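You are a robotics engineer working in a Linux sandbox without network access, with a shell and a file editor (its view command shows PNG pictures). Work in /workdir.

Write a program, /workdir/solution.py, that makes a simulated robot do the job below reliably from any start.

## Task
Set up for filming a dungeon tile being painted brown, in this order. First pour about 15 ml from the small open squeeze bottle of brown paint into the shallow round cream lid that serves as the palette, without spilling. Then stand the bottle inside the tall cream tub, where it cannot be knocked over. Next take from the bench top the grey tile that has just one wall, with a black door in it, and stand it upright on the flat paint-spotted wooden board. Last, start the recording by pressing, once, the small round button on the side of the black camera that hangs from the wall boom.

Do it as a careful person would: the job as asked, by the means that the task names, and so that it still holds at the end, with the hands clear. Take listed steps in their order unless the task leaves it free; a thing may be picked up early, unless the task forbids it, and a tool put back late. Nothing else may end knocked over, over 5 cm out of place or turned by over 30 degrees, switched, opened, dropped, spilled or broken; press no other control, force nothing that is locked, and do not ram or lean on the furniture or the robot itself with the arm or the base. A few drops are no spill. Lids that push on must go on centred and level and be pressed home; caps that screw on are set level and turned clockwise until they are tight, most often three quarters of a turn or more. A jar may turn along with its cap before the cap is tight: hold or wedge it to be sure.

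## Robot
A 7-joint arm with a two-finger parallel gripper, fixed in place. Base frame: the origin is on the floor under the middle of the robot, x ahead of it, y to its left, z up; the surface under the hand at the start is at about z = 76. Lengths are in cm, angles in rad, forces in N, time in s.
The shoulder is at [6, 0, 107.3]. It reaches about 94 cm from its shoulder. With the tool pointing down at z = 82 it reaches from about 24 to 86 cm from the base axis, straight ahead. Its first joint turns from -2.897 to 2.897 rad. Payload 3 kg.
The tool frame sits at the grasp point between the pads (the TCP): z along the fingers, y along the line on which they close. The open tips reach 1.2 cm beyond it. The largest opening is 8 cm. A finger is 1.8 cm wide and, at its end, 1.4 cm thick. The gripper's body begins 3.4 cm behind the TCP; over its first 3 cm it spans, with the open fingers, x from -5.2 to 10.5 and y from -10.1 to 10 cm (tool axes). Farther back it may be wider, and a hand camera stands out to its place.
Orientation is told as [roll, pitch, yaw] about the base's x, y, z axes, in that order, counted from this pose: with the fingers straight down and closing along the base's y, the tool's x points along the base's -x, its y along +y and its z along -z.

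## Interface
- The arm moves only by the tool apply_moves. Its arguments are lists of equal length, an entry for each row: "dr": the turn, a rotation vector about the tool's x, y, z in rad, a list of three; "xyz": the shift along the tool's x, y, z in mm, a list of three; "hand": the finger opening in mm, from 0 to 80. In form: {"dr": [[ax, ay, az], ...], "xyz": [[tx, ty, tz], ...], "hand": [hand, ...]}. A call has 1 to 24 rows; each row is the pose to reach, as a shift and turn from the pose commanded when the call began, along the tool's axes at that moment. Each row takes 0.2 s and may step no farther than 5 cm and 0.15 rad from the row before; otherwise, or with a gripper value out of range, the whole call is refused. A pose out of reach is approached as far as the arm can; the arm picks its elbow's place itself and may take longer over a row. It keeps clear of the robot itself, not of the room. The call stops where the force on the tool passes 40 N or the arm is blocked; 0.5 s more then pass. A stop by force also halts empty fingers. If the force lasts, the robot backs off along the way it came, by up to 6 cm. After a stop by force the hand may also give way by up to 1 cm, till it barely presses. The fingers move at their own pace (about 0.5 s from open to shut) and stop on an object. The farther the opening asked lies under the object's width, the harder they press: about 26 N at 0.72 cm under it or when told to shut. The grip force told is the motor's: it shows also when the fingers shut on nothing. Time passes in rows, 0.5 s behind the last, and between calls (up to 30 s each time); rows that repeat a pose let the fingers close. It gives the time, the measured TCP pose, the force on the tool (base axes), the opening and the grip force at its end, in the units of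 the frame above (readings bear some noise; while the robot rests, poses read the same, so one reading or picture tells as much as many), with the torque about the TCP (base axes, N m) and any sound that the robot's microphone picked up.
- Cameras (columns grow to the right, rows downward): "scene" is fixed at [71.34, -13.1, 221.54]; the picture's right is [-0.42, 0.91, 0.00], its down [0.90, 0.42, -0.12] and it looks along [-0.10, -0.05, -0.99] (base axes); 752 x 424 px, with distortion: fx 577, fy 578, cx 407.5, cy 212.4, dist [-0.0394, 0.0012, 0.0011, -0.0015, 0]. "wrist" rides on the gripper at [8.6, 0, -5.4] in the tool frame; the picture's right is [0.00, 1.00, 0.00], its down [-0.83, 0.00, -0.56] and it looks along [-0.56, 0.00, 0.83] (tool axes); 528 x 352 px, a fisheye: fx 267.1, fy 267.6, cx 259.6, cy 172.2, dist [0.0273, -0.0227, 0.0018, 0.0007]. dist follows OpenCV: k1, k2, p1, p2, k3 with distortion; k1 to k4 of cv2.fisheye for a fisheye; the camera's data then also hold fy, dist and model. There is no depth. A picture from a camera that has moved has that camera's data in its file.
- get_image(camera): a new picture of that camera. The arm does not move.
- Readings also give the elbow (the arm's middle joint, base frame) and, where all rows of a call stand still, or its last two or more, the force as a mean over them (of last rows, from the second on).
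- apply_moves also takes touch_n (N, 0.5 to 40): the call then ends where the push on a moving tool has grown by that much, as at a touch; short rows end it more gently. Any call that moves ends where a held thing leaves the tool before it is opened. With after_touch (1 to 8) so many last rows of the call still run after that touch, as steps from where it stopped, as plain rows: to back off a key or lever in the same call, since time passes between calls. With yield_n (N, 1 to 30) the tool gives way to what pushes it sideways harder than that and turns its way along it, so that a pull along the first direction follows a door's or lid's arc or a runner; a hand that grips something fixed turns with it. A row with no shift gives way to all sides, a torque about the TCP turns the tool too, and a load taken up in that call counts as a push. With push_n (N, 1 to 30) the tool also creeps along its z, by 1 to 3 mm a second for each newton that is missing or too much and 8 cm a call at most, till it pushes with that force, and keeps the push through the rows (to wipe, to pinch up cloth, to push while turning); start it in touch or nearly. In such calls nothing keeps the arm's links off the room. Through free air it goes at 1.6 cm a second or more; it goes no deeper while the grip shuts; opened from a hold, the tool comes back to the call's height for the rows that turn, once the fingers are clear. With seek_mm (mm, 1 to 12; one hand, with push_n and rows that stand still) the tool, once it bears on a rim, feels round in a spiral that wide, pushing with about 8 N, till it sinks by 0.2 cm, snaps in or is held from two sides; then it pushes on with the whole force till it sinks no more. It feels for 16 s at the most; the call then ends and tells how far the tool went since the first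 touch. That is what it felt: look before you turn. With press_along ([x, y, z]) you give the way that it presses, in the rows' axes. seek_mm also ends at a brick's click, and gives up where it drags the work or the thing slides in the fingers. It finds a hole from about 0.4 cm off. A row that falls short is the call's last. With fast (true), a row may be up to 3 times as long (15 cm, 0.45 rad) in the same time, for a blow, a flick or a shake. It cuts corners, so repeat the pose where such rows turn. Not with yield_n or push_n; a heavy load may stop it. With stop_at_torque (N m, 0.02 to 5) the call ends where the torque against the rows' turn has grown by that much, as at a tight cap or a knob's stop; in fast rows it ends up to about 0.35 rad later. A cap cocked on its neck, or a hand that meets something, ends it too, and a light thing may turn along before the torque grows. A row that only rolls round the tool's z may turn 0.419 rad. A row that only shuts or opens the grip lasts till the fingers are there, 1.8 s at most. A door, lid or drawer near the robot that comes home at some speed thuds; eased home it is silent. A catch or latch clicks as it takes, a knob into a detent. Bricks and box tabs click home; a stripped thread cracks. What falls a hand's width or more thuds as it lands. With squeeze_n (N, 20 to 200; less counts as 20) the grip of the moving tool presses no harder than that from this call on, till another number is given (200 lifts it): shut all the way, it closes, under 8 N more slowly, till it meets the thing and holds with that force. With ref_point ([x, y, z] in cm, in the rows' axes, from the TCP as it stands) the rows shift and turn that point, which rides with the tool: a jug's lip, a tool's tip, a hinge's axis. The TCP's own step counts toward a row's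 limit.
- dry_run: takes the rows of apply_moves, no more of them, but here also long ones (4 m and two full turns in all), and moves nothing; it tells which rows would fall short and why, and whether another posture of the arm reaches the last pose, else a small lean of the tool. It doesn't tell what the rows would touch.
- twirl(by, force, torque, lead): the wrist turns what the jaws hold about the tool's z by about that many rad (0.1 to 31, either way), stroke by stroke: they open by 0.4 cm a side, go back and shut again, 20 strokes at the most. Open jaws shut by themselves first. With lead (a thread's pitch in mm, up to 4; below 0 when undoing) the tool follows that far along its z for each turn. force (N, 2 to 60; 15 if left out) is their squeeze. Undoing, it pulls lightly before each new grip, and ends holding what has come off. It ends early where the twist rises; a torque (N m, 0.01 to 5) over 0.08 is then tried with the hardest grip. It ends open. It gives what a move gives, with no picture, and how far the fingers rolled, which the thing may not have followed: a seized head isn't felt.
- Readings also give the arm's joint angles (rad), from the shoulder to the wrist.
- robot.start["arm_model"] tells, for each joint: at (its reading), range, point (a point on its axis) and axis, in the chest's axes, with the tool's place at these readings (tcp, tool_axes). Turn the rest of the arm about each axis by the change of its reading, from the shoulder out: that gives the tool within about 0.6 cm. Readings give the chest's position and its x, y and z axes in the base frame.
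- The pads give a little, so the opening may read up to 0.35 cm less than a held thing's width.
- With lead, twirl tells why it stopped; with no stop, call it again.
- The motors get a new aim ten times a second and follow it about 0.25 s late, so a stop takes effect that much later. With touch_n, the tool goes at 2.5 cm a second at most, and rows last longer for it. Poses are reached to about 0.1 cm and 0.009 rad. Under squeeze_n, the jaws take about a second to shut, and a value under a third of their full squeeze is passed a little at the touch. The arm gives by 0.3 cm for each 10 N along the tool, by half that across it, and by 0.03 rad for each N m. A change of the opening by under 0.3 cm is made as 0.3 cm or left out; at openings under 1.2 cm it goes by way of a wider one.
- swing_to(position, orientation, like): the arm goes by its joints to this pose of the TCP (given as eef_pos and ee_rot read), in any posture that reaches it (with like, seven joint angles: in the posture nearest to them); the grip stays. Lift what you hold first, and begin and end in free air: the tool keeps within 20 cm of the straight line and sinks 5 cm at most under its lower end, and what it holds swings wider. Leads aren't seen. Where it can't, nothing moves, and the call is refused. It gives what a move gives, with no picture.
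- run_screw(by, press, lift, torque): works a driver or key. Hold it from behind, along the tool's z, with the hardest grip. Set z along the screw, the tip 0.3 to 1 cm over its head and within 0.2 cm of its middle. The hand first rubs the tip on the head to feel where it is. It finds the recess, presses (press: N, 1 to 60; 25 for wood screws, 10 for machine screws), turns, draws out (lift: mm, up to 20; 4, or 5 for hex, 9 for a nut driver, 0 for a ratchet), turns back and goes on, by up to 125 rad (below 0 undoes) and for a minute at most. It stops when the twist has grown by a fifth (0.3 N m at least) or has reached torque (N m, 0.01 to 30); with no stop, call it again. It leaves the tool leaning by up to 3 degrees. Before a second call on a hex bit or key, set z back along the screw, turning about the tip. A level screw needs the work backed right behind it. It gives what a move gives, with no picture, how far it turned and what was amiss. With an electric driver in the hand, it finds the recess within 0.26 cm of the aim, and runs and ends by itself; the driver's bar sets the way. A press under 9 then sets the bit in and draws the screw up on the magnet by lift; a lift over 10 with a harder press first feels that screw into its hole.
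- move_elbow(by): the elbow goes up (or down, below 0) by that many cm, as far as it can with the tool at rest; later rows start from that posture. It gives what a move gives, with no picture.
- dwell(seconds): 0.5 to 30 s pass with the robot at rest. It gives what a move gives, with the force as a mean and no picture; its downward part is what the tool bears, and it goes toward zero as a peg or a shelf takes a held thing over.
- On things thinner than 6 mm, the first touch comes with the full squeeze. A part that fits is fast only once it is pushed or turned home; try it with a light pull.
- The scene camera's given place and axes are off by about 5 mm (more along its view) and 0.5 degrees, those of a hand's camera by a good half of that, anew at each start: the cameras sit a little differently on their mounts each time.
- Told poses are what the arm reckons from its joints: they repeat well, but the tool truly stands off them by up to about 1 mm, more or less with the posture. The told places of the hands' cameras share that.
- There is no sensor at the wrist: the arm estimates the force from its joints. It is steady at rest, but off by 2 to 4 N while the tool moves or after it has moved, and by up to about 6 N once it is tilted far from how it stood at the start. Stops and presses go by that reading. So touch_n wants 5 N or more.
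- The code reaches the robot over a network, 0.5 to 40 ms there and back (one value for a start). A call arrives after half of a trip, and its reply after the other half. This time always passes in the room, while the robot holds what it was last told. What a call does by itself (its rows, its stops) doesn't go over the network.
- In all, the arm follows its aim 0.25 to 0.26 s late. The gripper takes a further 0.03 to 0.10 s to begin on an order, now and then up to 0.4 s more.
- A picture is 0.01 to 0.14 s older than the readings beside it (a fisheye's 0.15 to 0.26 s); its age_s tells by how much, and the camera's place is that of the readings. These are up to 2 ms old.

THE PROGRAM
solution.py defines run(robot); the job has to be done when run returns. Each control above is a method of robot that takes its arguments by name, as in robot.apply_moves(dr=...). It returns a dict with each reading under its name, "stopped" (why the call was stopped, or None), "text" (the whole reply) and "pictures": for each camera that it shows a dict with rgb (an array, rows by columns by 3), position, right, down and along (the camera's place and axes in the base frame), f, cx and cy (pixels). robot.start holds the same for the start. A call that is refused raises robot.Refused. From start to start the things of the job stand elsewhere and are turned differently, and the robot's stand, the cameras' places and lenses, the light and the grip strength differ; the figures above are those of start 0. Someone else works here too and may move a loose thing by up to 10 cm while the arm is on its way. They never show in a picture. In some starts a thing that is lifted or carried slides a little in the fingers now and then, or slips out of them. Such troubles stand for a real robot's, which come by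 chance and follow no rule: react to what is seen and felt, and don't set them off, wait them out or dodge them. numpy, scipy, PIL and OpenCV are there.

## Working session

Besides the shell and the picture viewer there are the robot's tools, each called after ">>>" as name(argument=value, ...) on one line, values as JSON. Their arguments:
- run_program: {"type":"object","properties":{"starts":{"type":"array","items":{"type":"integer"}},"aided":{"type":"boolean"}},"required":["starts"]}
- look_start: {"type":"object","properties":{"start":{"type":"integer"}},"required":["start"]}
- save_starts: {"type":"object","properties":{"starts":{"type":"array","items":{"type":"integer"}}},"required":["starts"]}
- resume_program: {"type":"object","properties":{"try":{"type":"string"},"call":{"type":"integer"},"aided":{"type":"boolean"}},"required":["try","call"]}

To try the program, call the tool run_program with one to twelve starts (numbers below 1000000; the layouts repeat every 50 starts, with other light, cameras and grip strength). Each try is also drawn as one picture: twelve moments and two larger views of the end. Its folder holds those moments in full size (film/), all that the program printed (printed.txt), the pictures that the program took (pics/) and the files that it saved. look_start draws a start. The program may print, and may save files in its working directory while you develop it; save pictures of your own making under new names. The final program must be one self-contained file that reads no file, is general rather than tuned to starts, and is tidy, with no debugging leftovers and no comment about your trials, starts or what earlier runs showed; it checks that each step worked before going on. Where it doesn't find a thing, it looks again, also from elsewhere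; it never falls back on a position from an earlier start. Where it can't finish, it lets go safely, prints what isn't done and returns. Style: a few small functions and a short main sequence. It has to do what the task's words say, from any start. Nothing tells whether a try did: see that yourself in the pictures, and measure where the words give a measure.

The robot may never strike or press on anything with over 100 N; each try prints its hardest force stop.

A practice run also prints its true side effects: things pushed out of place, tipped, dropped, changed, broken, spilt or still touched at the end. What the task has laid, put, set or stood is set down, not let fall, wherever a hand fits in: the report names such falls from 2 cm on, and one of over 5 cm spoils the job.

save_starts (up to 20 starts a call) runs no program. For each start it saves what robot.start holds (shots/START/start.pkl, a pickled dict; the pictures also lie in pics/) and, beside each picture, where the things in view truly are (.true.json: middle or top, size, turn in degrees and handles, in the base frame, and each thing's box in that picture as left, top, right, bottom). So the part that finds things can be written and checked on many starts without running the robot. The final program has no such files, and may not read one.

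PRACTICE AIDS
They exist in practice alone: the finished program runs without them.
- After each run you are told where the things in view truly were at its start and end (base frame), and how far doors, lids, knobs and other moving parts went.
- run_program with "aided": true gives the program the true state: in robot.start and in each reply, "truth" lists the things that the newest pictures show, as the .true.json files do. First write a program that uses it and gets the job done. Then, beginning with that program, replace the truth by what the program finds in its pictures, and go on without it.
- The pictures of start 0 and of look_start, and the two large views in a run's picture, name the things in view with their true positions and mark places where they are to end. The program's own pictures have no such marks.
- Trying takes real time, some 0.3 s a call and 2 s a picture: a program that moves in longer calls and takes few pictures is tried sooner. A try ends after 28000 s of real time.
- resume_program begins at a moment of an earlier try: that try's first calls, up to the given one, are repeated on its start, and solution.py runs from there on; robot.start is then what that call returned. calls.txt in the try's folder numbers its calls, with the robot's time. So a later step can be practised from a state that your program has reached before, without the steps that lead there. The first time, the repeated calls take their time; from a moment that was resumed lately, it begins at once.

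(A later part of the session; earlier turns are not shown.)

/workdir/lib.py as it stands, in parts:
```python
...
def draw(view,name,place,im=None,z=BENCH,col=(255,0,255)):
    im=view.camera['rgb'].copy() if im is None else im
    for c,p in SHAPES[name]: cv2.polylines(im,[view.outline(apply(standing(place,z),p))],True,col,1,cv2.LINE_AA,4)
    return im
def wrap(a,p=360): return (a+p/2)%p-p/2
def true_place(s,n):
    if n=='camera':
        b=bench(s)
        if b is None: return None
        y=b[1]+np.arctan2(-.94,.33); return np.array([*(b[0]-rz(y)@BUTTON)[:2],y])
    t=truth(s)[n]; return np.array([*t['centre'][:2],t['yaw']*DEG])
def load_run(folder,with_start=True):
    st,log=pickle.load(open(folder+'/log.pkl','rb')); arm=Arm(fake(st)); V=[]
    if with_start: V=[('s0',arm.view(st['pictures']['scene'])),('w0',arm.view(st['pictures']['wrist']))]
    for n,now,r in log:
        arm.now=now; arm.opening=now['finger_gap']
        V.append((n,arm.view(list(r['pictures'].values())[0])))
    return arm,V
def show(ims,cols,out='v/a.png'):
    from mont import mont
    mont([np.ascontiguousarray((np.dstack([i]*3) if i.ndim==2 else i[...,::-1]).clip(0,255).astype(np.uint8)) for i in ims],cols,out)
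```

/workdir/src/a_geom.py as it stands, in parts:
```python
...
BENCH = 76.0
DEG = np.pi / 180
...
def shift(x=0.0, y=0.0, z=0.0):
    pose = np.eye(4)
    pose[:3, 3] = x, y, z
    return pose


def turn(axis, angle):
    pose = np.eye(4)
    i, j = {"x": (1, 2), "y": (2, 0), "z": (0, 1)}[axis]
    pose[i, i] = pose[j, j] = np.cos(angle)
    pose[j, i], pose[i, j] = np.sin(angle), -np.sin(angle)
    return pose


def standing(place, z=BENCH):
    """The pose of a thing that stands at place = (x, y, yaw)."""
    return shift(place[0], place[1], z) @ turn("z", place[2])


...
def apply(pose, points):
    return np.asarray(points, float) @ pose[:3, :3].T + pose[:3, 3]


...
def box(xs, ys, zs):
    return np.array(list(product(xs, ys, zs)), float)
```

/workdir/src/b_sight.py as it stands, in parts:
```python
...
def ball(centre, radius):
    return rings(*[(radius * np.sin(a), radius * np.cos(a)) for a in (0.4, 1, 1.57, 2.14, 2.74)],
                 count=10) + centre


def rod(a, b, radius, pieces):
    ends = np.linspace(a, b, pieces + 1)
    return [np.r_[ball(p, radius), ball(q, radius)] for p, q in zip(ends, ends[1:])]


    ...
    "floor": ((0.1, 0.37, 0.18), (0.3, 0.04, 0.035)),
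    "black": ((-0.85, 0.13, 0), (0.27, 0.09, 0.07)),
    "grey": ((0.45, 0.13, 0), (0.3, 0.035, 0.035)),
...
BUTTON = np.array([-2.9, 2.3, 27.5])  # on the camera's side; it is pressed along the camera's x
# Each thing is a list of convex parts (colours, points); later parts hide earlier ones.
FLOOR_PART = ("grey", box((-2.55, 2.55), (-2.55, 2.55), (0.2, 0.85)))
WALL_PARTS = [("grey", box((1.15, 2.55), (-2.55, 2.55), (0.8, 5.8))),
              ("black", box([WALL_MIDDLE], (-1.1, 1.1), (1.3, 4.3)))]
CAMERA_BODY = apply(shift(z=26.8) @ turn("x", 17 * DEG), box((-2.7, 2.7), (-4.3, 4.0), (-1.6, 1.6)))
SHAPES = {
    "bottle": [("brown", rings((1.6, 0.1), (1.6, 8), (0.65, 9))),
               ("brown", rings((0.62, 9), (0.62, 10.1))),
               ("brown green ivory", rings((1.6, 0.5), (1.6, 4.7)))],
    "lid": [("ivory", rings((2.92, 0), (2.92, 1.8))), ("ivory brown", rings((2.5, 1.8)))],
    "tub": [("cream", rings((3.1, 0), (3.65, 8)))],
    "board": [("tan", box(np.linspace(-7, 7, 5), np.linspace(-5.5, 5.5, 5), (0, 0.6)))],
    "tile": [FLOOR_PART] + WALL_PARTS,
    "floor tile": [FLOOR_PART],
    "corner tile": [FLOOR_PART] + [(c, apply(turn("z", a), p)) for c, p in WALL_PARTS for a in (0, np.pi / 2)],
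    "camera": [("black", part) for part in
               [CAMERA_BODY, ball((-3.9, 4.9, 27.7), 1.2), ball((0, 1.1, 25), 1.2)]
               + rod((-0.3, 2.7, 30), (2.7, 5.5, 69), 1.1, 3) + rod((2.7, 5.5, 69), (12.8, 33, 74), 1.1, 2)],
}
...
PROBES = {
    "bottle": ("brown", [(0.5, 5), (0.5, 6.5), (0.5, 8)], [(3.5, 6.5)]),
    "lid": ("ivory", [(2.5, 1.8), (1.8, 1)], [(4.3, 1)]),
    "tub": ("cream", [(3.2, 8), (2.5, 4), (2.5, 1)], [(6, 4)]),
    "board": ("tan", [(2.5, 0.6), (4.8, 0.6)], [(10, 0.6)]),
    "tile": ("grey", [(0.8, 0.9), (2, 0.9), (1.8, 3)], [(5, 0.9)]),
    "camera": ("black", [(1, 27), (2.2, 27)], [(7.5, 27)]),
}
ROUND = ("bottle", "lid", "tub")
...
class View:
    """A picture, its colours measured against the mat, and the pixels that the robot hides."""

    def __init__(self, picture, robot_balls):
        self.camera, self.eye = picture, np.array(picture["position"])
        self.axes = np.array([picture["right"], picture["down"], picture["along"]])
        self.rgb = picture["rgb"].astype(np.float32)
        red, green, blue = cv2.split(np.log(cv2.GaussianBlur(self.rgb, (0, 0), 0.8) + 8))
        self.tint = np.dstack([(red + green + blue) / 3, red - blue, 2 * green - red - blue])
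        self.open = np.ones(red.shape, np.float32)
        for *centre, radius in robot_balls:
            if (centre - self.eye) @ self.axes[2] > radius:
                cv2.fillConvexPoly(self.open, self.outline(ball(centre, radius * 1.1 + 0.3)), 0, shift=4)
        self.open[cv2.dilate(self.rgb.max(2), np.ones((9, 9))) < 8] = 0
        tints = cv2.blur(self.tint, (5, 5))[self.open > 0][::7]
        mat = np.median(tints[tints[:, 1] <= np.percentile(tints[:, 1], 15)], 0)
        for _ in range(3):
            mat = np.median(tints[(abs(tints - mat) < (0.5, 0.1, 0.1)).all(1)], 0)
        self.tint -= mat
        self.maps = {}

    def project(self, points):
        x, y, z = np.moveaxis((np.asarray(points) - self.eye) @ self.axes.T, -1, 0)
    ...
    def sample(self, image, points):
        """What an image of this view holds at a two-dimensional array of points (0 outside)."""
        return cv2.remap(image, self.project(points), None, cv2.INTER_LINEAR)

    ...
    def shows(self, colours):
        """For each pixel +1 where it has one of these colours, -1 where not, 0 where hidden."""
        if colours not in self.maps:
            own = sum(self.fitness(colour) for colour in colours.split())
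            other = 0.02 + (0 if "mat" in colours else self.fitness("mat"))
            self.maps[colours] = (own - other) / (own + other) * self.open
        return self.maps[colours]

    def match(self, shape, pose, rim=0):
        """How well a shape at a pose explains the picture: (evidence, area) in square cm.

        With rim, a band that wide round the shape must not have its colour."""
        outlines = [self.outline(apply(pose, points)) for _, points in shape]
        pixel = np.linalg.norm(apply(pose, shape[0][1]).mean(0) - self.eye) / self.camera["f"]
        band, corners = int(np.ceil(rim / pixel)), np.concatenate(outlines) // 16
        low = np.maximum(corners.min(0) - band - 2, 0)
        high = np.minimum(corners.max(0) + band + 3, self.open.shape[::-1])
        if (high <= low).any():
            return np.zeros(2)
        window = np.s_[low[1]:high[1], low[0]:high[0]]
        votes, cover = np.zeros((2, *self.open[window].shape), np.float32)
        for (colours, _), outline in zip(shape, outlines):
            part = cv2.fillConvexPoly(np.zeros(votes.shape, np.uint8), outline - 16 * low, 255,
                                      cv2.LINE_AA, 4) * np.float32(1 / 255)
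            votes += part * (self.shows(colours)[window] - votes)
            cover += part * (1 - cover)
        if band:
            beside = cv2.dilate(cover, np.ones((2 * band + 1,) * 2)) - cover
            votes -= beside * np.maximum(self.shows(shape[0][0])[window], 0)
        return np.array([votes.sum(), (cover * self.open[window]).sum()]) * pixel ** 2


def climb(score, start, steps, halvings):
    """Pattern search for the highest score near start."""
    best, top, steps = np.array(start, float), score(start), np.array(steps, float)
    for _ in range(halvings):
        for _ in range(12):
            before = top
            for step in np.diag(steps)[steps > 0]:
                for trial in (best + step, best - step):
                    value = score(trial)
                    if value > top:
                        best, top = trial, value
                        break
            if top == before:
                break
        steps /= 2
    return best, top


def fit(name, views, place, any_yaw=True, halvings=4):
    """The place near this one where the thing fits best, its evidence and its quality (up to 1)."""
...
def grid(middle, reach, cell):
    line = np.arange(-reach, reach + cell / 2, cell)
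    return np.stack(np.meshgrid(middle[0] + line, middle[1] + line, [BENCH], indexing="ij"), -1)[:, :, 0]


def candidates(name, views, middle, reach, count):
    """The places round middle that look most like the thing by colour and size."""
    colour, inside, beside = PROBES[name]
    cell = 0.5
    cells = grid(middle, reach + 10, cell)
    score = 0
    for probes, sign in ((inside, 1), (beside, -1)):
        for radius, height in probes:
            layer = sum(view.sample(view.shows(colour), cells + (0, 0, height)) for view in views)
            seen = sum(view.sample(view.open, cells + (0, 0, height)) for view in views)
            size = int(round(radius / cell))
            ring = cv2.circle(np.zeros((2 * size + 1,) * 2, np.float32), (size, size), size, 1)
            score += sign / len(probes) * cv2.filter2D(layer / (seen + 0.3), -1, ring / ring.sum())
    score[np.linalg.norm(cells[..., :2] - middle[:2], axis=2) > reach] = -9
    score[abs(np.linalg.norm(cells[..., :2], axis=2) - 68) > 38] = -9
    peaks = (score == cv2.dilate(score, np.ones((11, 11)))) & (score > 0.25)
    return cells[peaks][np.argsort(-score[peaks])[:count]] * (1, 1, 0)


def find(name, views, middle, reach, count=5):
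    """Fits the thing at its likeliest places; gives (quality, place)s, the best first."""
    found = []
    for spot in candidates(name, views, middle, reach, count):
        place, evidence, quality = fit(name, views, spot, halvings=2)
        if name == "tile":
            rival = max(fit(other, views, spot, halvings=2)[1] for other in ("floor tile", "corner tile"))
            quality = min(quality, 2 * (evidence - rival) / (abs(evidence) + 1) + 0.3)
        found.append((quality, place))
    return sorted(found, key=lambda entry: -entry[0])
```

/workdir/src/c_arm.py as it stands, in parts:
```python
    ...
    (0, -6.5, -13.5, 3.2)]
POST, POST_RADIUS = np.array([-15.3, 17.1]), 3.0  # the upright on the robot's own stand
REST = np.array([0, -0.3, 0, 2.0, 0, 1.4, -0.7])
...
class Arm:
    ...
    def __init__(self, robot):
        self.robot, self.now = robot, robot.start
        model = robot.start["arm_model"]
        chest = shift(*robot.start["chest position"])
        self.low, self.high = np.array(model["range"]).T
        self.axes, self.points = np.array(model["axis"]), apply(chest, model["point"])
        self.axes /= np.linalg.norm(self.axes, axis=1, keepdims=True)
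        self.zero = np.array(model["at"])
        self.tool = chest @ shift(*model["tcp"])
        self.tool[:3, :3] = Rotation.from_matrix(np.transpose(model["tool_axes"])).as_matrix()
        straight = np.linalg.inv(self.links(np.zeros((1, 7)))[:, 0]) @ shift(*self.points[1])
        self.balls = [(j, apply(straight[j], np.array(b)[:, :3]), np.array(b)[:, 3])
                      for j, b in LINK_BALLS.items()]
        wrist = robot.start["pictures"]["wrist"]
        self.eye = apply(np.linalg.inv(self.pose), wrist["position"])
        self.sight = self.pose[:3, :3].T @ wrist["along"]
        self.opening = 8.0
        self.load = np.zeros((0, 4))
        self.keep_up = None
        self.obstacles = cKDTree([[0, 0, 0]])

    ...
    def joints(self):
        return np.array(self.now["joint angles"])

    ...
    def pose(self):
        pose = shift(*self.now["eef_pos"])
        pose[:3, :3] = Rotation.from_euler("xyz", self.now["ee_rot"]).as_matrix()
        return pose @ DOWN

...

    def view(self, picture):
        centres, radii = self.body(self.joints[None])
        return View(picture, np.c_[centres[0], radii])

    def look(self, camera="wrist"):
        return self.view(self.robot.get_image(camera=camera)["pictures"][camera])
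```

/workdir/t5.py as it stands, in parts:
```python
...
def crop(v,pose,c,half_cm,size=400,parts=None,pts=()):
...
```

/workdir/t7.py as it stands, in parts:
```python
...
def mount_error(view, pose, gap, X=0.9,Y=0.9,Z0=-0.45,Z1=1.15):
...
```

View /workdir/v/a.png

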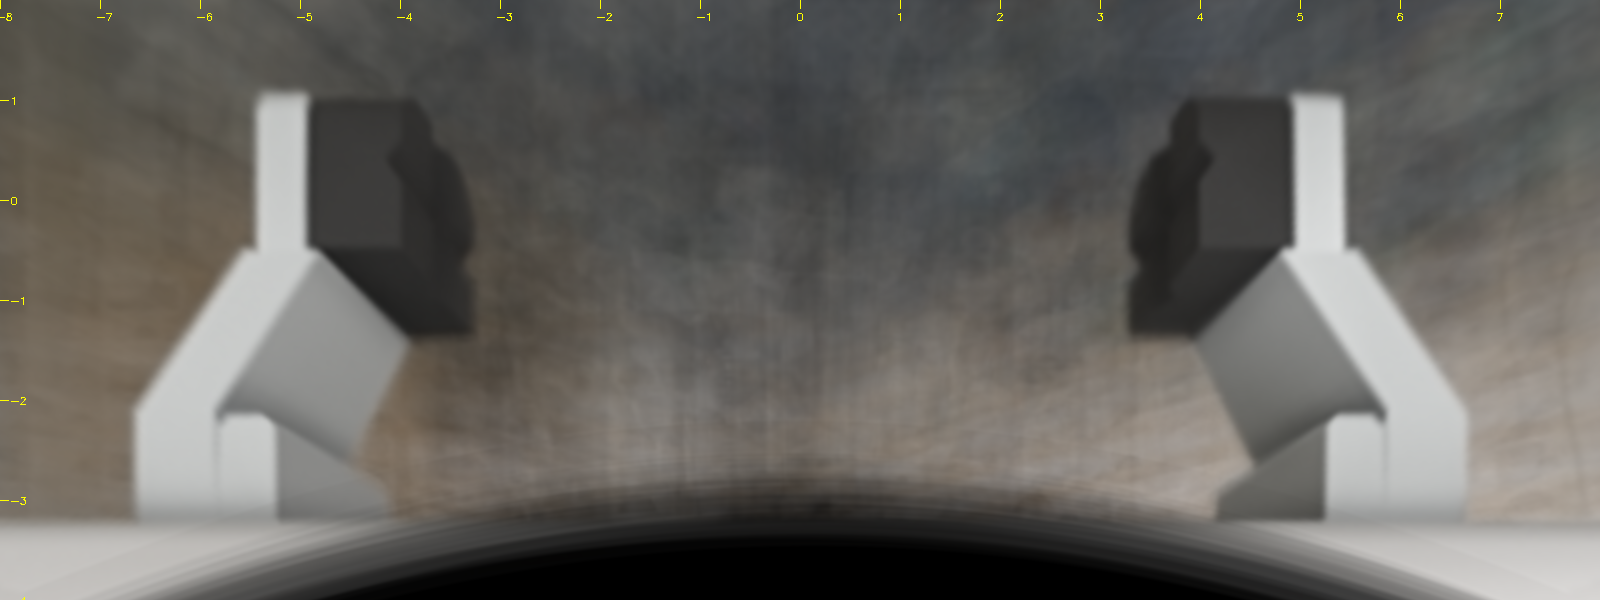

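```bash
cd /workdir && export OMP_NUM_THREADS=1 OPENBLAS_NUM_THREADS=1 && python3 - <<'E'
s=open('src/b_sight.py').read()
s=s.replace('''    def __init__(self, picture, robot_balls):
        self.camera, self.eye = picture, np.array(picture["position"])''','''    def __init__(self, picture, robot_parts=(), misplaced=0.0):
        self.camera, self.eye = picture, np.array(picture["position"]) + misplaced''')
s=s.replace('''        for *centre, radius in robot_balls:
            if (centre - self.eye) @ self.axes[2] > radius:
                cv2.fillConvexPoly(self.open, self.outline(ball(centre, radius * 1.1 + 0.3)), 0, shift=4)
''','''        for part in robot_parts:
            if ((part - self.eye) @ self.axes[2]).min() > 0:
                cv2.fillConvexPoly(self.open, self.outline(part), 0, shift=4)
''')
s=s.replace('''        self.tint -= mat
''','''        self.light = self.tint[..., 0].copy()
        self.tint -= mat
        self.tint[..., 0] = np.maximum(self.tint[..., 0], -1)
''')
old=s[s.index('    def match(self'):s.index('def climb')]
new='''    def match(self, shape, pose, rim=0):
        """How well a shape at a pose explains the picture: (evidence, area) in square cm.

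        With rim, a band that wide round the shape must not have its colour."""
        parts = [apply(pose, points) for _, points in shape]
        outlines = [self.outline(part) for part in parts]
        pixels = [np.linalg.norm(part.mean(0) - self.eye) / self.camera["f"] for part in parts]
        band, corners = int(np.ceil(rim / pixels[0])), np.concatenate(outlines) // 16
        low = np.maximum(corners.min(0) - band - 2, 0)
        high = np.minimum(corners.max(0) + band + 3, self.open.shape[::-1])
        if (high <= low).any():
            return np.zeros(2)
        window = np.s_[low[1]:high[1], low[0]:high[0]]
        votes, cover = np.zeros((2, *self.open[window].shape), np.float32)
        for (colours, _), outline, pixel in zip(shape, outlines, pixels):
            part = cv2.fillConvexPoly(np.zeros(votes.shape, np.uint8), outline - 16 * low, 255,
                                      cv2.LINE_AA, 4) * np.float32(1 / 255)
            votes += part * (self.shows(colours)[window] * np.float32(pixel ** 2) - votes)
            cover += part * (np.float32(pixel ** 2) - cover)
        if band:
            beside = cv2.dilate(cover, np.ones((2 * band + 1,) * 2)) * (cover == 0)
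            votes -= beside * np.maximum(self.shows(shape[0][0])[window], 0)
        return np.array([votes.sum(), (cover * self.open[window]).sum()])


'''
s=s.replace(old,new)
open('src/b_sight.py','w').write(s)

s=open('src/c_arm.py').read()
s=s.replace('''POST, POST''','''# What the hand camera sees of a shut finger on the +y side, and of the hand's body.
FINGER = [box((-1, 1), (-0.1, 1.55), (-0.6, 1.2)),
          np.r_[box((-1, 1), (0.7, 1.8), [-0.4]), box((-1, 1), (1.1, 2.8), (-2, -3.5))]]
PALM = [box((-2, 1), (y, y + 3), (-3.05, -6)) for y in range(-12, 12, 3)]
POST, POST''')
s=s.replace('''        self.eye = apply(np.linalg.inv(self.pose), wrist["position"])
''','''        self.misplaced = self.mount_error(View(wrist))
        self.eye = apply(np.linalg.inv(self.pose), wrist["position"]) + self.misplaced
''')
old=s[s.index('    def view(self'):s.index('    def look(self')]
new='''    def mount_error(self, view):
        """How far the hand camera is from its told place, judged by the pads' edges in its picture."""
        y = self.now["finger_gap"] / 2 + 0.9
        edges = [(np.linspace((0.9, y, -0.25), (0.9, y, 0.95), 8), (0, 0.1, 0)),
                 (np.linspace((0.7, y, -0.45), (-0.6, y, -0.45), 8), (0, 0, -0.15)),
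                 (np.linspace((0.9, y + 0.1, 1.15), (0.9, y + 0.4, 1.15), 3), (0, 0, -0.12))]
        sides = [np.concatenate([(line + sign * np.array(to_white)) * (1, mirror, 1)
                                 for line, to_white in edges for mirror in (-1, 1)]) for sign in (1, -1)]

        def contrast(errors):
            white, black = [view.sample(view.light, apply(self.pose, side - np.reshape(errors, (-1, 1, 3))))
                            for side in sides]
            return np.tanh(white - black).mean(1)

        errors = box(*[np.linspace(-1.2, 1.2, 25)] * 3)
        return climb(lambda error: contrast(error)[0], errors[np.argmax(contrast(errors))], [0.05] * 3, 4)[0]

    def view(self, picture):
        centres, radii = self.body(self.joints[None])
        parts = [ball(centre, radius * 1.1 + 0.3) for centre, radius in zip(centres[0], radii)]
        if picture["model"] != "fisheye":
            return View(picture, parts)
        half = self.now["finger_gap"] / 2
        hand = PALM + [(part + (0, half, 0)) * (1, side, 1) for part in FINGER for side in (-1, 1)]
        return View(picture, parts[:4] + [apply(self.pose, part) for part in hand],
                    self.pose[:3, :3] @ self.misplaced)

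'''
s=s.replace(old,new)
open('src/c_arm.py','w').write(s)
E
cat > t8.py <<'E'
from t5 import *
D=[]
for f,s in [(f'runs/012_start{s}',s) for s in (5,6,7,13,20,23,35)]+[(f'runs/013_start{s}',s) for s in (0,1,2,5,12,20,27)]:
    arm,V=load_run(f); pose=standing(true_place(s,'camera'))
    for n,v in V:
        if v.camera['model']=='fisheye':
            e,a=v.match(SHAPES['camera'][:1],pose)
            if a>10 and np.linalg.norm(apply(pose,BUTTON)-v.eye)<55: v.shows('black'); v.tint=v.rgb=v.light=None; D.append((v,pose))
print(len(D))
def shape(p):
    body=apply(shift(z=p[0])@turn('x',p[1]*DEG),box(p[2:4],p[4:6],(-p[6],p[6])))
    return [('black',q) for q in [body,ball(p[7:10],p[10]),ball(p[11:14],1.2)]+rod([*p[14:16],30],[*p[16:18],69],p[18],3)]
p0=[26.8,17,-2.7,2,-4,4,1.5, -3.9,4.9,27.7,1.2, 0,0,25, -0.3,2.7,2.7,5.5,1.1]
st=[.3,3,.3,.3,.3,.3,.2, .3,.3,.3,0, .4,.4,.3, .3,.3,.5,.5,.1]
p,top=climb(lambda p:sum(v.match(shape(p),pose)[0] for v,pose in D),p0,st,2)
print(p.round(2),top)
show([crop(v,pose,[0,0,28],9,300,shape(p),[BUTTON]) for v,pose in D if (abs(v.project(apply(pose,[0,0,28]))-(264,176))<(240,150)).all()][:20],5)
E
time python3 t8.py
```

```text
35
[26.2  12.5  -2.25  1.7  -3.7   5.05  1.4  -3.6   4.45 27.4   1.2   0.4
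 -0.2  23.8  -0.75  2.7   3.7   5.25  0.8 ] 1187.21
real	0m24.757s
user	0m24.346s
sys	0m0.420s
```

View /workdir/v/a.png

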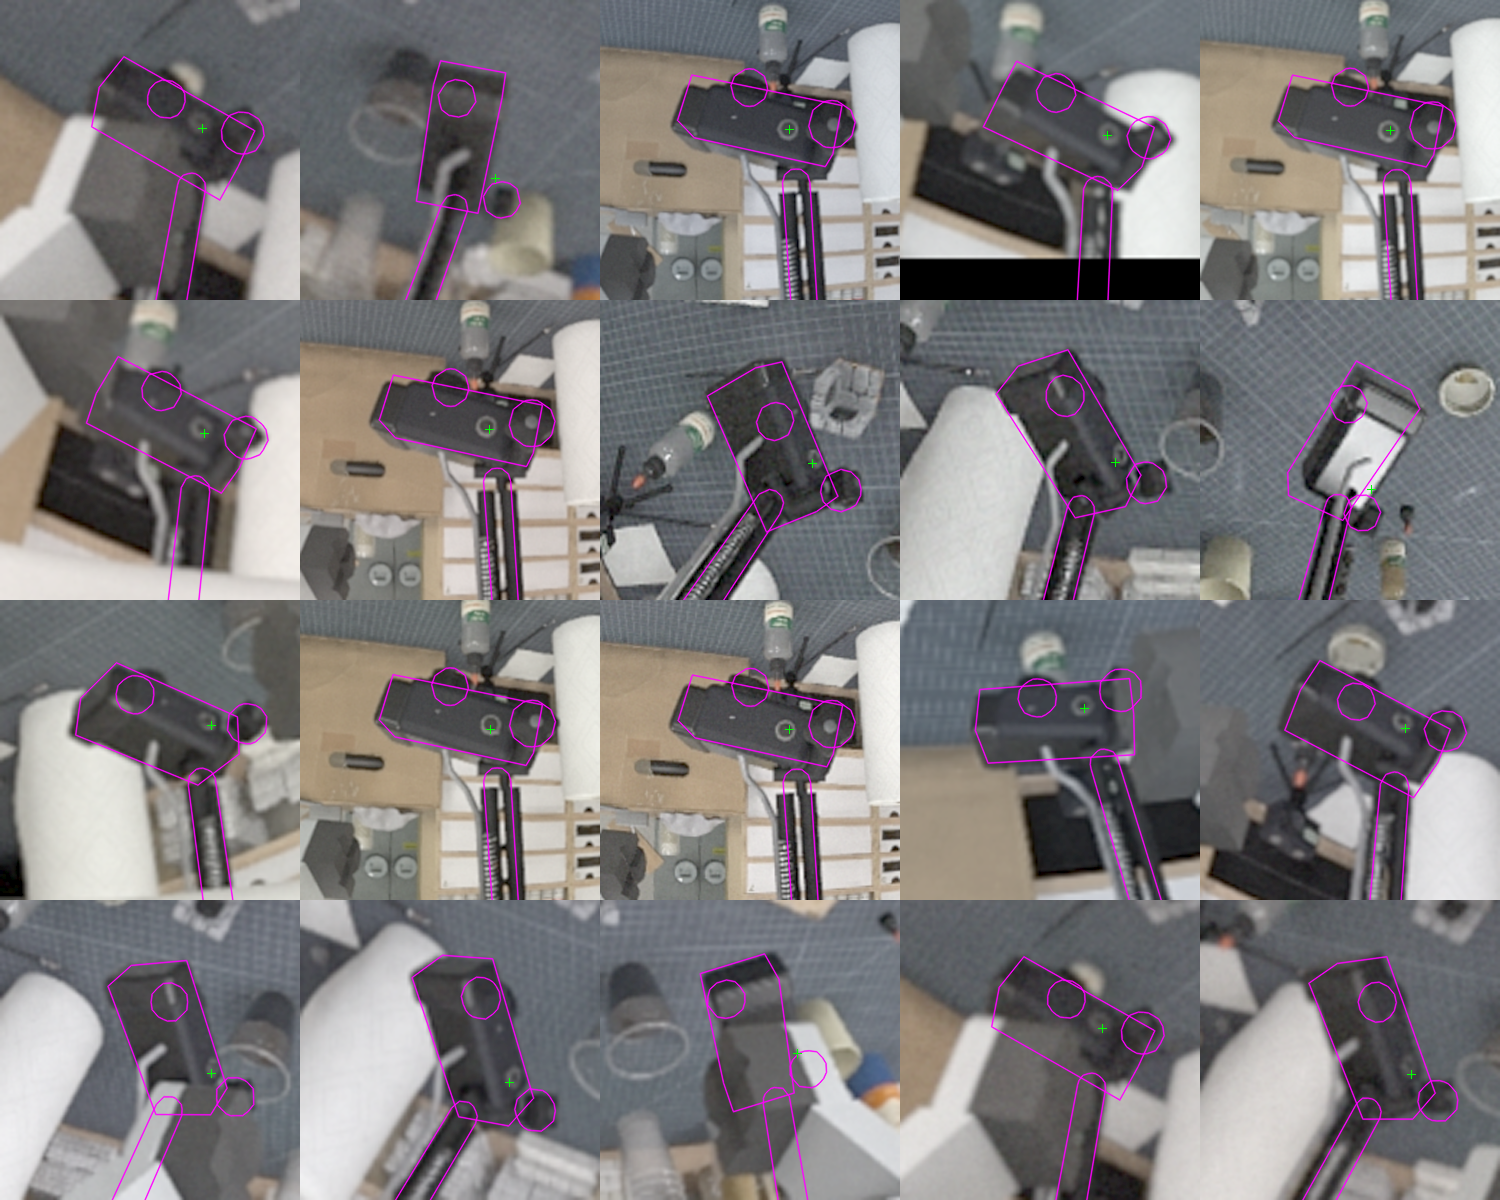

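```bash
cd /workdir && export OMP_NUM_THREADS=1 OPENBLAS_NUM_THREADS=1 && python3 - <<'E'
s=open('src/b_sight.py').read()
s=s.replace('''apply(shift(z=26.8) @ turn("x", 17 * DEG), box((-2.7, 2.7), (-4.3, 4.0), (-1.6, 1.6)))''','''apply(shift(z=26.5) @ turn("x", 15 * DEG), box((-2.4, 1.8), (-3.9, 4.6), (-1.5, 1.5)))
BOOM = [(-0.6, 2.8, 30), (3.6, 5.3, 69), (13.3, 33, 74.5)]''')
s=s.replace('''[CAMERA_BODY, ball((-3.9, 4.9, 27.7), 1.2), ball((0, 1.1, 25), 1.2)]
               + rod((-0.3, 2.7, 30), (2.7, 5.5, 69), 1.1, 3) + rod((2.7, 5.5, 69), (12.8, 33, 74), 1.1, 2)],''','''[CAMERA_BODY, ball((-3.6, 4.7, 27.5), 1.2), ball((0.2, -0.2, 24.2), 1.2)]
               + rod(*BOOM[:2], 0.9, 3) + rod(*BOOM[1:], 0.9, 2)],''')
s=s.replace('''"black": ((-0.85, 0.13, 0), (0.27, 0.09, 0.07))''','''"black": ((-0.85, 0.13, 0), (0.3, 0.08, 0.07))''')
s=s.replace('''[(1, 27), (2.2, 27)], [(7.5, 27)]''','''[(1, 27), (2, 27)], [(7.5, 27)]''')
open('src/b_sight.py','w').write(s)
E
cat > t1.py <<'E'
from lib import *
import os
names=sys.argv[1].split(',')
for s in eval(sys.argv[2]):
    f=sorted(glob.glob(f'runs/01[3-4]_start{s}'))[-1]
    arm,V=load_run(f); V=[v for n,v in V[:8]]; V=V[1::2]+V[4:8:2]
    sc=V[-1]; mid=sc.eye+sc.axes[2]*(BENCH-sc.eye[2])/sc.axes[2,2]; o=f'{s:2d}'
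    for n in names:
        t0=time.time(); F=find(n,V,mid,70); tp=true_place(s,n)
        if not F: o+=f' | {n} none'; continue
        q,p=F[0]; e=np.linalg.norm(p[:2]-tp[:2]) if tp is not None else -1
        o+=f" | {n[:3]} {q:.2f}/{F[1][0] if len(F)>1 else -1:.2f} e{e:.1f}{'!!' if e>2.5 else ''}"
        if n not in ROUND: o+=f" y{wrap((p[2]-(tp[2] if tp is not None else 0))/DEG-90*(n=='tile'),180 if n=='board' else 360):.0f}"
        o+=f' {time.time()-t0:.0f}s'
    print(o,flush=True)
E
(python3 t1.py camera,bottle,lid,tub,tile,board "[0,1,2,3,4]" > o1.txt &  python3 t1.py camera,bottle,lid,tub,tile,board "[5,12,14,20,27]" > o2.txt; wait; cat o1.txt o2.txt)
```

```text
 0 | cam 0.55/0.48 e33.1!! y149 4s | bot 0.53/0.34 e1.0 1s | lid 0.57/0.39 e0.6 1s | tub 0.65/0.61 e0.8 1s | til 0.41/0.14 e0.6 y-2 3s | boa 0.70/0.00 e0.6 y1 1s
 1 | cam 0.27/-0.13 e0.7 y-4 5s | bot 0.52/0.39 e0.4 1s | lid 0.64/0.44 e0.5 1s | tub 0.70/0.54 e0.4 1s | til 0.47/0.24 e0.3 y-1 3s | boa 0.75/-0.75 e0.4 y1 1s
 2 | cam 0.54/0.53 e0.1 y-1 4s | bot 0.48/0.39 e0.2 1s | lid 0.64/0.39 e0.4 1s | tub 0.66/0.57 e0.5 1s | til 0.43/0.00 e42.5!! y164 3s | boa 0.78/0.56 e0.3 y-0 1s
 3 | cam 0.55/0.21 e-1.0 y-26 4s | bot 0.52/0.37 e0.1 1s | lid 0.70/0.41 e0.1 1s | tub 0.78/0.55 e0.3 0s | til 0.47/0.09 e0.4 y8 3s | boa 0.77/0.09 e0.2 y0 1s
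 4 | cam 0.58/0.56 e-1.0 y4 5s | bot 0.42/0.28 e0.9 1s | lid 0.52/0.31 e0.6 1s | tub 0.63/0.52 e0.6 1s | til 0.21/0.08 e1.0 y2 4s | boa 0.68/-0.72 e0.4 y0 1s
 5 | cam 0.59/0.57 e74.9!! y101 3s | bot 0.47/0.39 e0.0 1s | lid 0.57/0.24 e0.2 1s | tub 0.71/0.70 e102.4!! 1s | til 0.29/0.25 e51.4!! y175 3s | boa 0.75/0.46 e0.1 y2 1s
12 | cam 0.50/0.35 e0.3 y-4 5s | bot 0.45/0.40 e0.4 1s | lid 0.41/0.19 e41.9!! 1s | tub 0.67/0.60 e0.6 1s | til 0.42/0.21 e55.7!! y28 3s | boa 0.70/0.43 e0.4 y-1 1s
14 | cam 0.57/0.07 e-1.0 y23 4s | bot 0.46/0.35 e0.8 1s | lid 0.47/0.21 e0.7 1s | tub 0.69/0.49 e1.4 1s | til 0.15/-0.07 e56.8!! y-5 4s | boa 0.70/0.00 e0.6 y2 1s
20 | cam 0.39/0.16 e0.6 y-1 5s | bot 0.43/0.39 e0.8 1s | lid 0.55/0.38 e0.4 1s | tub 0.67/0.65 e100.2!! 1s | til 0.36/0.17 e24.3!! y108 3s | boa 0.71/0.38 e0.3 y-1 1s
27 | cam 0.48/0.41 e0.3 y-1 5s | bot 0.45/0.44 e0.6 1s | lid 0.70/0.43 e0.3 1s | tub 0.65/0.52 e0.0 0s | til 0.58/0.48 e0.2 y0 2s | boa 0.80/0.46 e0.3 y2 1s
```

```bash
cd /workdir && export OMP_NUM_THREADS=1 OPENBLAS_NUM_THREADS=1 && cat > t9.py <<'E'
from t5 import *
def both(v,name,pl,size=160):
    pose=standing(pl); c=[0,0,3]
    uv=v.project(apply(pose,c))
    if not (abs(uv-np.array(v.open.shape[::-1])/2)<np.array(v.open.shape[::-1])/2-10).all(): return [np.zeros((size,size,3),np.uint8)]*2
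    a=crop(v,pose,c,7,size,SHAPES[name]); keep=v.camera
    m=np.dstack([(v.shows(k)+1)*127 for k in CL[name]]).astype(np.uint8)
    v.camera=dict(keep,rgb=m); b=crop(v,pose,c,7,size); v.camera=keep
    return [a,b]
CL=dict(tile=('grey','black','mat'),bottle=('brown','brown green ivory','mat'),lid=('ivory','ivory brown','mat'))
if __name__=='__main__':
    ims=[]
    for s,n in ((2,'tile'),(5,'tile'),(12,'tile'),(14,'tile'),(20,'tile'),(20,'bottle'),(27,'bottle'),(12,'lid')):
        arm,V=load_run(f'runs/013_start{s}'); pl=true_place(s,n)+[0,0,np.pi/2]
        for k in (1,3,5,7,4): ims+=both(V[k][1],n,pl)
    show(ims,10)
E
python3 t9.py
```

```text
(no output)
```

View /workdir/v/a.png

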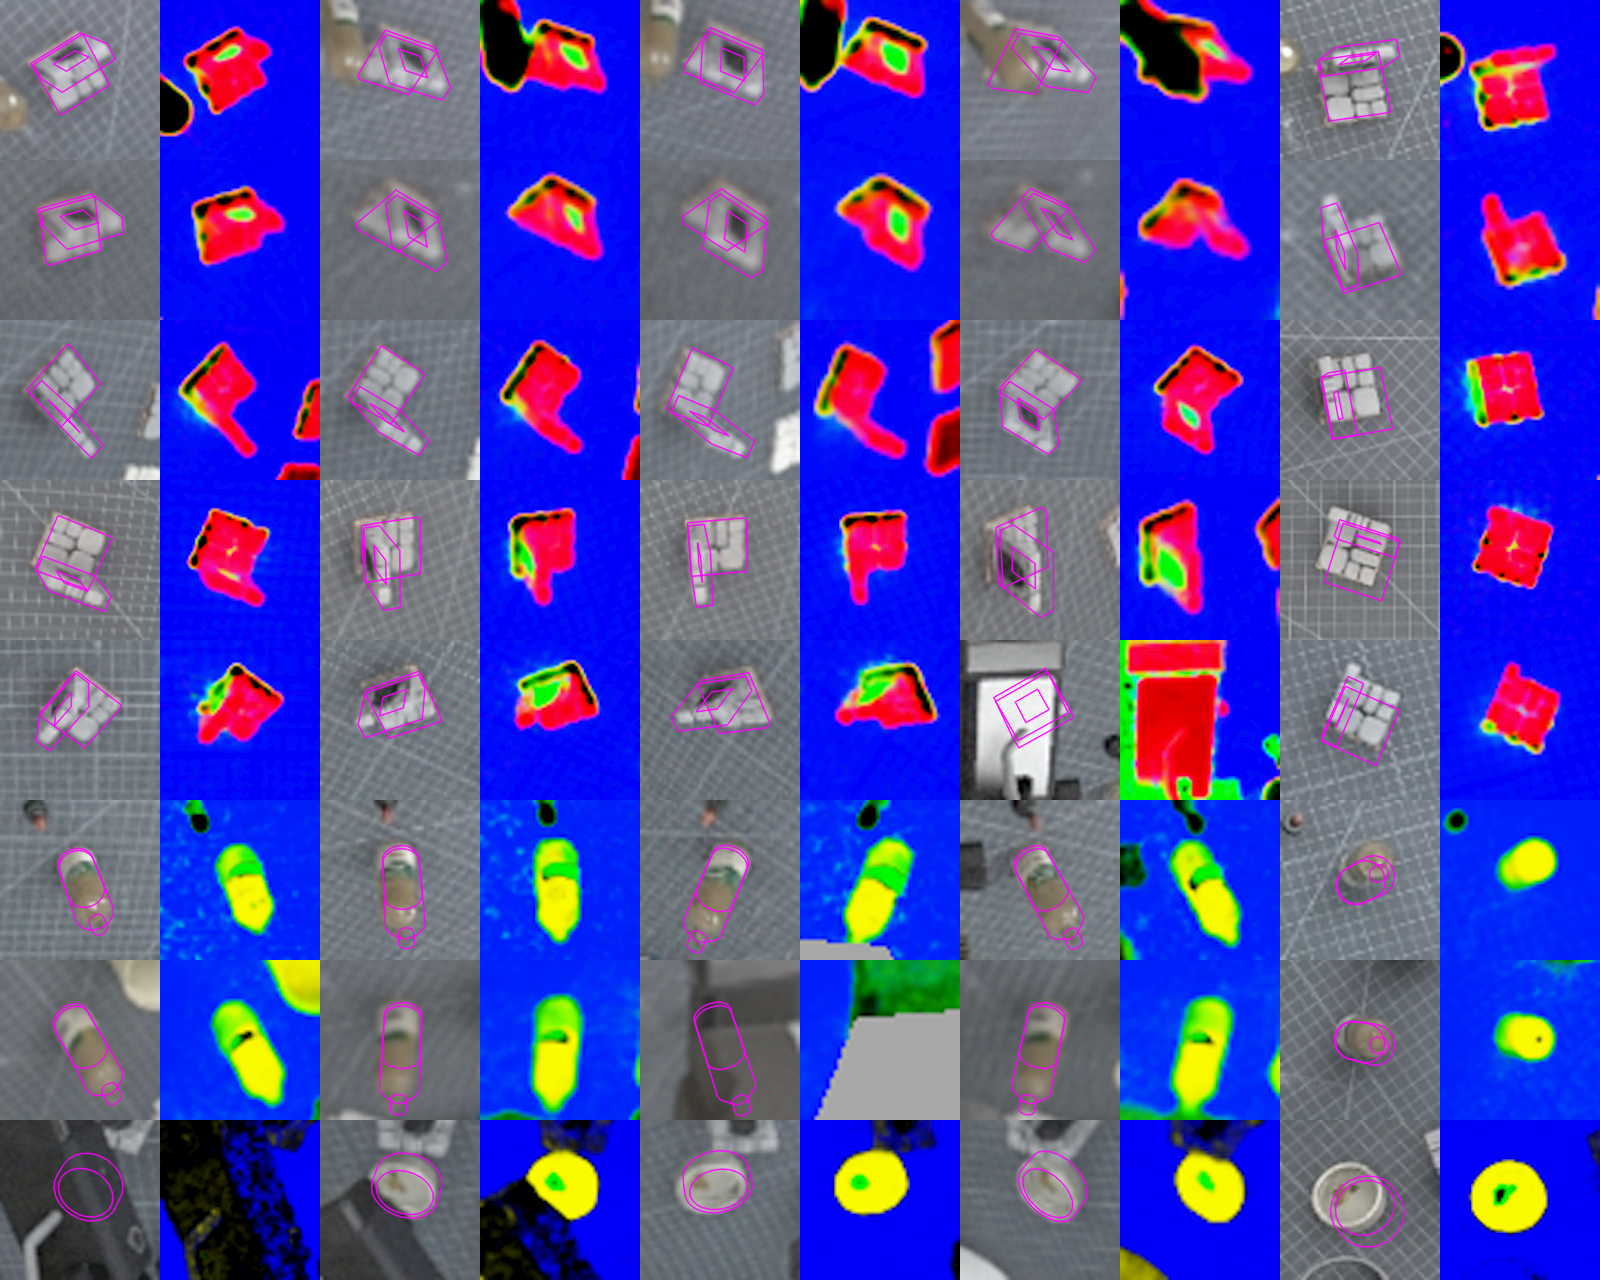

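```bash
cd /workdir && export OMP_NUM_THREADS=1 OPENBLAS_NUM_THREADS=1 && python3 - <<'E'
s=open('src/b_sight.py').read()
old=s[s.index('FLOOR_PART = '):s.index('CAMERA_BODY =')]
new='''FLOOR_PARTS = [("grey black brown", box((-2.55, 2.55), (-2.55, 2.55), (0, 0.85))),
               ("grey", box((-2.3, 2.3), (-2.3, 2.3), [0.85]))]
WALL_PARTS = [("grey black", box((1.15, 2.55), (-2.55, 2.55), (0.8, 5.8))),
              ("grey", box((1.3, 2.4), (-2.4, 2.4), [5.8]))]
'''
s=s.replace(old,new)
s=s.replace('[FLOOR_PART] + ','FLOOR_PARTS + ').replace('"floor tile": [FLOOR_PART]','"floor tile": FLOOR_PARTS')
s=s.replace('''        for part in robot_parts:
            if ((part - self.eye) @ self.axes[2]).min() > 0:
                cv2.fillConvexPoly(self.open, self.outline(part), 0, shift=4)
''','''        self.hide(robot_parts)
''')
s=s.replace('''        self.maps = {}

''','''
    def hide(self, parts):
        self.maps = {}
        for part in parts:
            if ((part - self.eye) @ self.axes[2]).min() > 0:
                cv2.fillConvexPoly(self.open, self.outline(part), 0, shift=4)

''')
s=s.replace('''        band, corners = int(np.ceil(rim / pixels[0])), np.concatenate(outlines) // 16''','''        band, corners = int(rim / pixels[0] + 2) if rim else 0, np.concatenate(outlines) // 16''')
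s=s.replace('''            beside = cv2.dilate(cover, np.ones((2 * band + 1,) * 2)) * (cover == 0)''','''            beside = cv2.dilate(cover, np.ones((2 * band + 1,) * 2)) * (cv2.dilate(cover, np.ones((3, 3))) == 0)''')
old=s[s.index('def candidates'):]
new='''def candidates(name, views, middle, reach, count):
    """The places on the mat round middle that look most like the thing by colour and size."""
    colour, inside, beside = PROBES[name]
    cell = 0.5
    cells = grid(middle, reach + 12, cell)
    score = 0
    for probes, sign in ((inside, 1), (beside, -1)):
        for radius, height in probes:
            layer = sum(view.sample(view.shows(colour), cells + (0, 0, height)) for view in views)
            seen = sum(view.sample(view.open, cells + (0, 0, height)) for view in views)
            size = int(round(radius / cell))
            ring = cv2.circle(np.zeros((2 * size + 1,) * 2, np.float32), (size, size), size, 1)
            score += sign / len(probes) * cv2.filter2D(layer / (seen + 0.3), -1, ring / ring.sum())
    mat = np.max([view.sample(view.shows("mat"), cells) for view in views], 0) > 0
    score[cv2.blur(np.float32(mat), (45, 45)) < 0.25] = -9
    score[np.linalg.norm(cells[..., :2] - middle[:2], axis=2) > reach] = -9
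    peaks = (score == cv2.dilate(score, np.ones((11, 11)))) & (score > 0.25)
    return cells[peaks][np.argsort(-score[peaks])[:count]] * (1, 1, 0)


def find(name, views, middle, reach, count=5):
    """Fits the thing at its likeliest places; gives (quality, place)s, the best first."""
    found = []
    for spot in candidates(name, views, middle, reach, count):
        place, evidence, quality = fit(name, views, spot, halvings=2)
        if name == "tile":
            rival = max(fit(other, views, spot, halvings=2)[1] for other in ("floor tile", "corner tile"))
            quality = min(quality, 4 * (evidence - rival) / (abs(evidence) + 1) + 0.3)
        found.append((quality, place))
    return sorted(found, key=lambda entry: -entry[0])
'''
s=s.replace(old,new)
open('src/b_sight.py','w').write(s)
E
cat > t1.py <<'E'
from lib import *
import os
names=sys.argv[1].split(',')
for s in eval(sys.argv[2]):
    f=sorted(glob.glob(f'runs/01[3-4]_start{s}'))[-1]
    arm,V=load_run(f); V=[v for n,v in V[:8]]; W=V[1::2]; S=V[4:8:2]; V=W+S
    sc=V[-1]; mid=sc.eye+sc.axes[2]*(BENCH-sc.eye[2])/sc.axes[2,2]; o=f'{s:2d}'
    for n in names:
        t0=time.time(); F=find(n,V,mid,70); tp=true_place(s,n)
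        if not F: o+=f' | {n} none'; continue
        q,p=F[0]; e=np.linalg.norm(p[:2]-tp[:2]) if tp is not None else -1
        if n=='camera':
            for v in V: v.hide([apply(standing(p),q*1.0+r) for _,q in SHAPES[n] for r in box((-.5,.5),(-.5,.5),[0])])
        if n=='board':
            d=fit(n,W,p,False)[0]-fit(n,S,p,False)[0]; o+=f' d{d[:2].round(1)}'
            for v in S: v.eye+=d*(1,1,0)
        o+=f" | {n[:3]} {q:.2f}/{F[1][0] if len(F)>1 else -1:.2f} e{e:.1f}{'!!' if e>2.5 else ''}"
        if n not in ROUND: o+=f" y{wrap((p[2]-(tp[2] if tp is not None else 0))/DEG-90*(n=='tile'),180 if n=='board' else 360):.0f}"
    print(o,flush=True)
E
cat > par.sh <<'E'
#!/bin/bash
# par.sh script arg listA listB
export OMP_NUM_THREADS=1 OPENBLAS_NUM_THREADS=1
python3 $1 $2 "$3" > o1.txt 2>&1 & python3 $1 $2 "$4" > o2.txt 2>&1; wait; cat o1.txt o2.txt
E
chmod +x par.sh; ./par.sh t1.py camera,board,bottle,lid,tub,tile "[0,1,2,3,4]" "[5,12,14,20,27]"
```

```text
 0 | cam 0.57/0.51 e33.1!! y149 d[ 1.2 -1.2] | boa 0.72/0.27 e0.6 y1 | bot 0.61/0.57 e55.6!! | lid 0.78/0.55 e0.2 | tub 0.75/0.60 e0.0 | til 0.67/0.39 e0.3 y-1
 1 | cam 0.28/0.02 e0.7 y-4 d[0.  0.9] | boa 0.77/-0.08 e0.4 y1 | bot 0.54/0.54 e61.4!! | lid 0.69/0.29 e0.4 | tub 0.74/0.46 e0.4 | til 0.64/0.34 e0.1 y-4
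 2 | cam 0.55/0.55 e78.0!! y29 d[-0.6 -0.3] | boa 0.79/0.56 e0.3 y-0 | bot 0.52/0.45 e0.4 | lid 0.74/0.47 e0.4 | tub 0.67/0.52 e0.1 | til 0.45/0.39 e0.5 y4
 3 | cam 0.56/0.26 e-1.0 y-26 d[-0.6 -0.7] | boa 0.78/0.18 e0.2 y0 | bot 0.61/0.55 e68.2!! | lid 0.76/0.56 e0.2 | tub 0.80/0.59 e0.1 | til 0.59/0.31 e0.2 y4
 4 | cam 0.66/0.62 e-1.0 y4 d[ 0.4 -1.6] | boa 0.69/-0.08 e0.4 y0 | bot 0.58/0.54 e62.5!! | lid 0.76/0.32 e0.6 | tub 0.77/0.51 e0.7 | til 0.60/0.32 e0.8 y1
 5 | cam 0.63/0.35 e88.5!! y104 d[-0.3 -1.4] | boa 0.76/0.46 e0.1 y2 | bot 0.59/0.56 e51.1!! | lid 0.79/0.44 e0.5 | tub 0.72/0.53 e0.3 | til 0.58/0.31 e0.7 y-1
12 | cam 0.52/0.38 e0.3 y-4 d[0.3 1.7] | boa 0.71/0.44 e0.4 y-1 | bot 0.57/0.55 e60.9!! | lid 0.68/0.33 e0.7 | tub 0.74/0.51 e0.7 | til 0.60/0.22 e0.3 y-4
14 | cam 0.58/0.11 e-1.0 y23 d[-1. -1.] | boa 0.71/0.14 e0.6 y2 | bot 0.58/0.56 e56.2!! | lid 0.65/0.39 e0.6 | tub 0.76/0.47 e0.6 | til 0.59/0.34 e0.4 y-1
20 | cam 0.41/0.22 e0.6 y-1 d[ 1.4 -0.6] | boa 0.72/0.39 e0.3 y-1 | bot 0.49/0.45 e0.3 | lid 0.70/0.37 e0.2 | tub 0.68/0.67 e81.2!! | til 0.54/0.27 e0.3 y3
27 | cam 0.64/0.50 e85.2!! y24 d[0.3 0.1] | boa 0.81/0.46 e0.3 y2 | bot 0.54/0.52 e43.0!! | lid 0.70/0.23 e0.2 | tub 0.68/0.51 e0.0 | til 0.64/0.27 e0.1 y-0
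```

```bash
cd /workdir && export OMP_NUM_THREADS=1 OPENBLAS_NUM_THREADS=1 && cat > t10.py <<'E'
from t5 import *
ims=[]
for s in (0,1,27):
    arm,V=load_run(f'runs/013_start{s}'); pl=true_place(s,'camera')
    W=[v for n,v in V[:8]]; W=W[1::2]+W[4:8:2]
    sc=W[-1]; mid=sc.eye+sc.axes[2]*(BENCH-sc.eye[2])/sc.axes[2,2]
    F=find('camera',W,mid,70); print([(round(q,2),p.round(1)) for q,p in F],pl)
    B=find('bottle',W,mid,70)
    for k in (4,5,7):
        v=V[k][1]
        im=np.dstack([(v.shows(k)+1)*127 for k in ('black','grey','mat')]).astype(np.uint8)//2+v.camera['rgb']//2
        draw(v,'camera',pl,im,col=(0,255,0)); draw(v,'camera',F[0][1],im,col=(255,255,0)); draw(v,'bottle',B[0][1],im,col=(255,255,255))
        ims.append(cv2.resize(im,(600,400) if k%2 else (600,338)))
show(ims,3)
E
python3 t10.py
```

```text
[(np.float64(0.57), array([ 35.5, -71.7,   1.4])), (np.float32(0.51), array([ 59.3, -49.4,   5.1])), (np.float64(-0.02), array([ 76.3, -74.1,   0.7])), (np.float32(-0.02), array([ 75.2, -76.2,   5.7])), (np.float32(-0.42), array([86.4, 11.1,  4.7]))] [ 60.09045567 -49.59814272  -1.23317409]
[(np.float32(0.28), array([44.1, 64.5,  0.3])), (np.float32(0.02), array([75.6, 83.7,  6.3])), (np.float32(-0.1), array([ 67.2, 101.2,   5.7])), (np.float32(-0.2), array([66.3, 86. ,  5.9])), (np.float32(-0.26), array([60.7, 60.7,  1.3]))] [44.59814272 65.09045567  0.33762224]
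[(np.float64(0.64), array([ -4.4, 118.3,   6.3])), (np.float32(0.5), array([34.9, 42.8,  5.8])), (np.float64(0.41), array([79.3, 89.2,  5.5])), (np.float64(-0.27), array([44.3,  5.4,  1.7])), (np.float32(-0.28), array([68.1, 30.3,  4.3]))] [35.16975531 42.82385376 -0.44777593]
```

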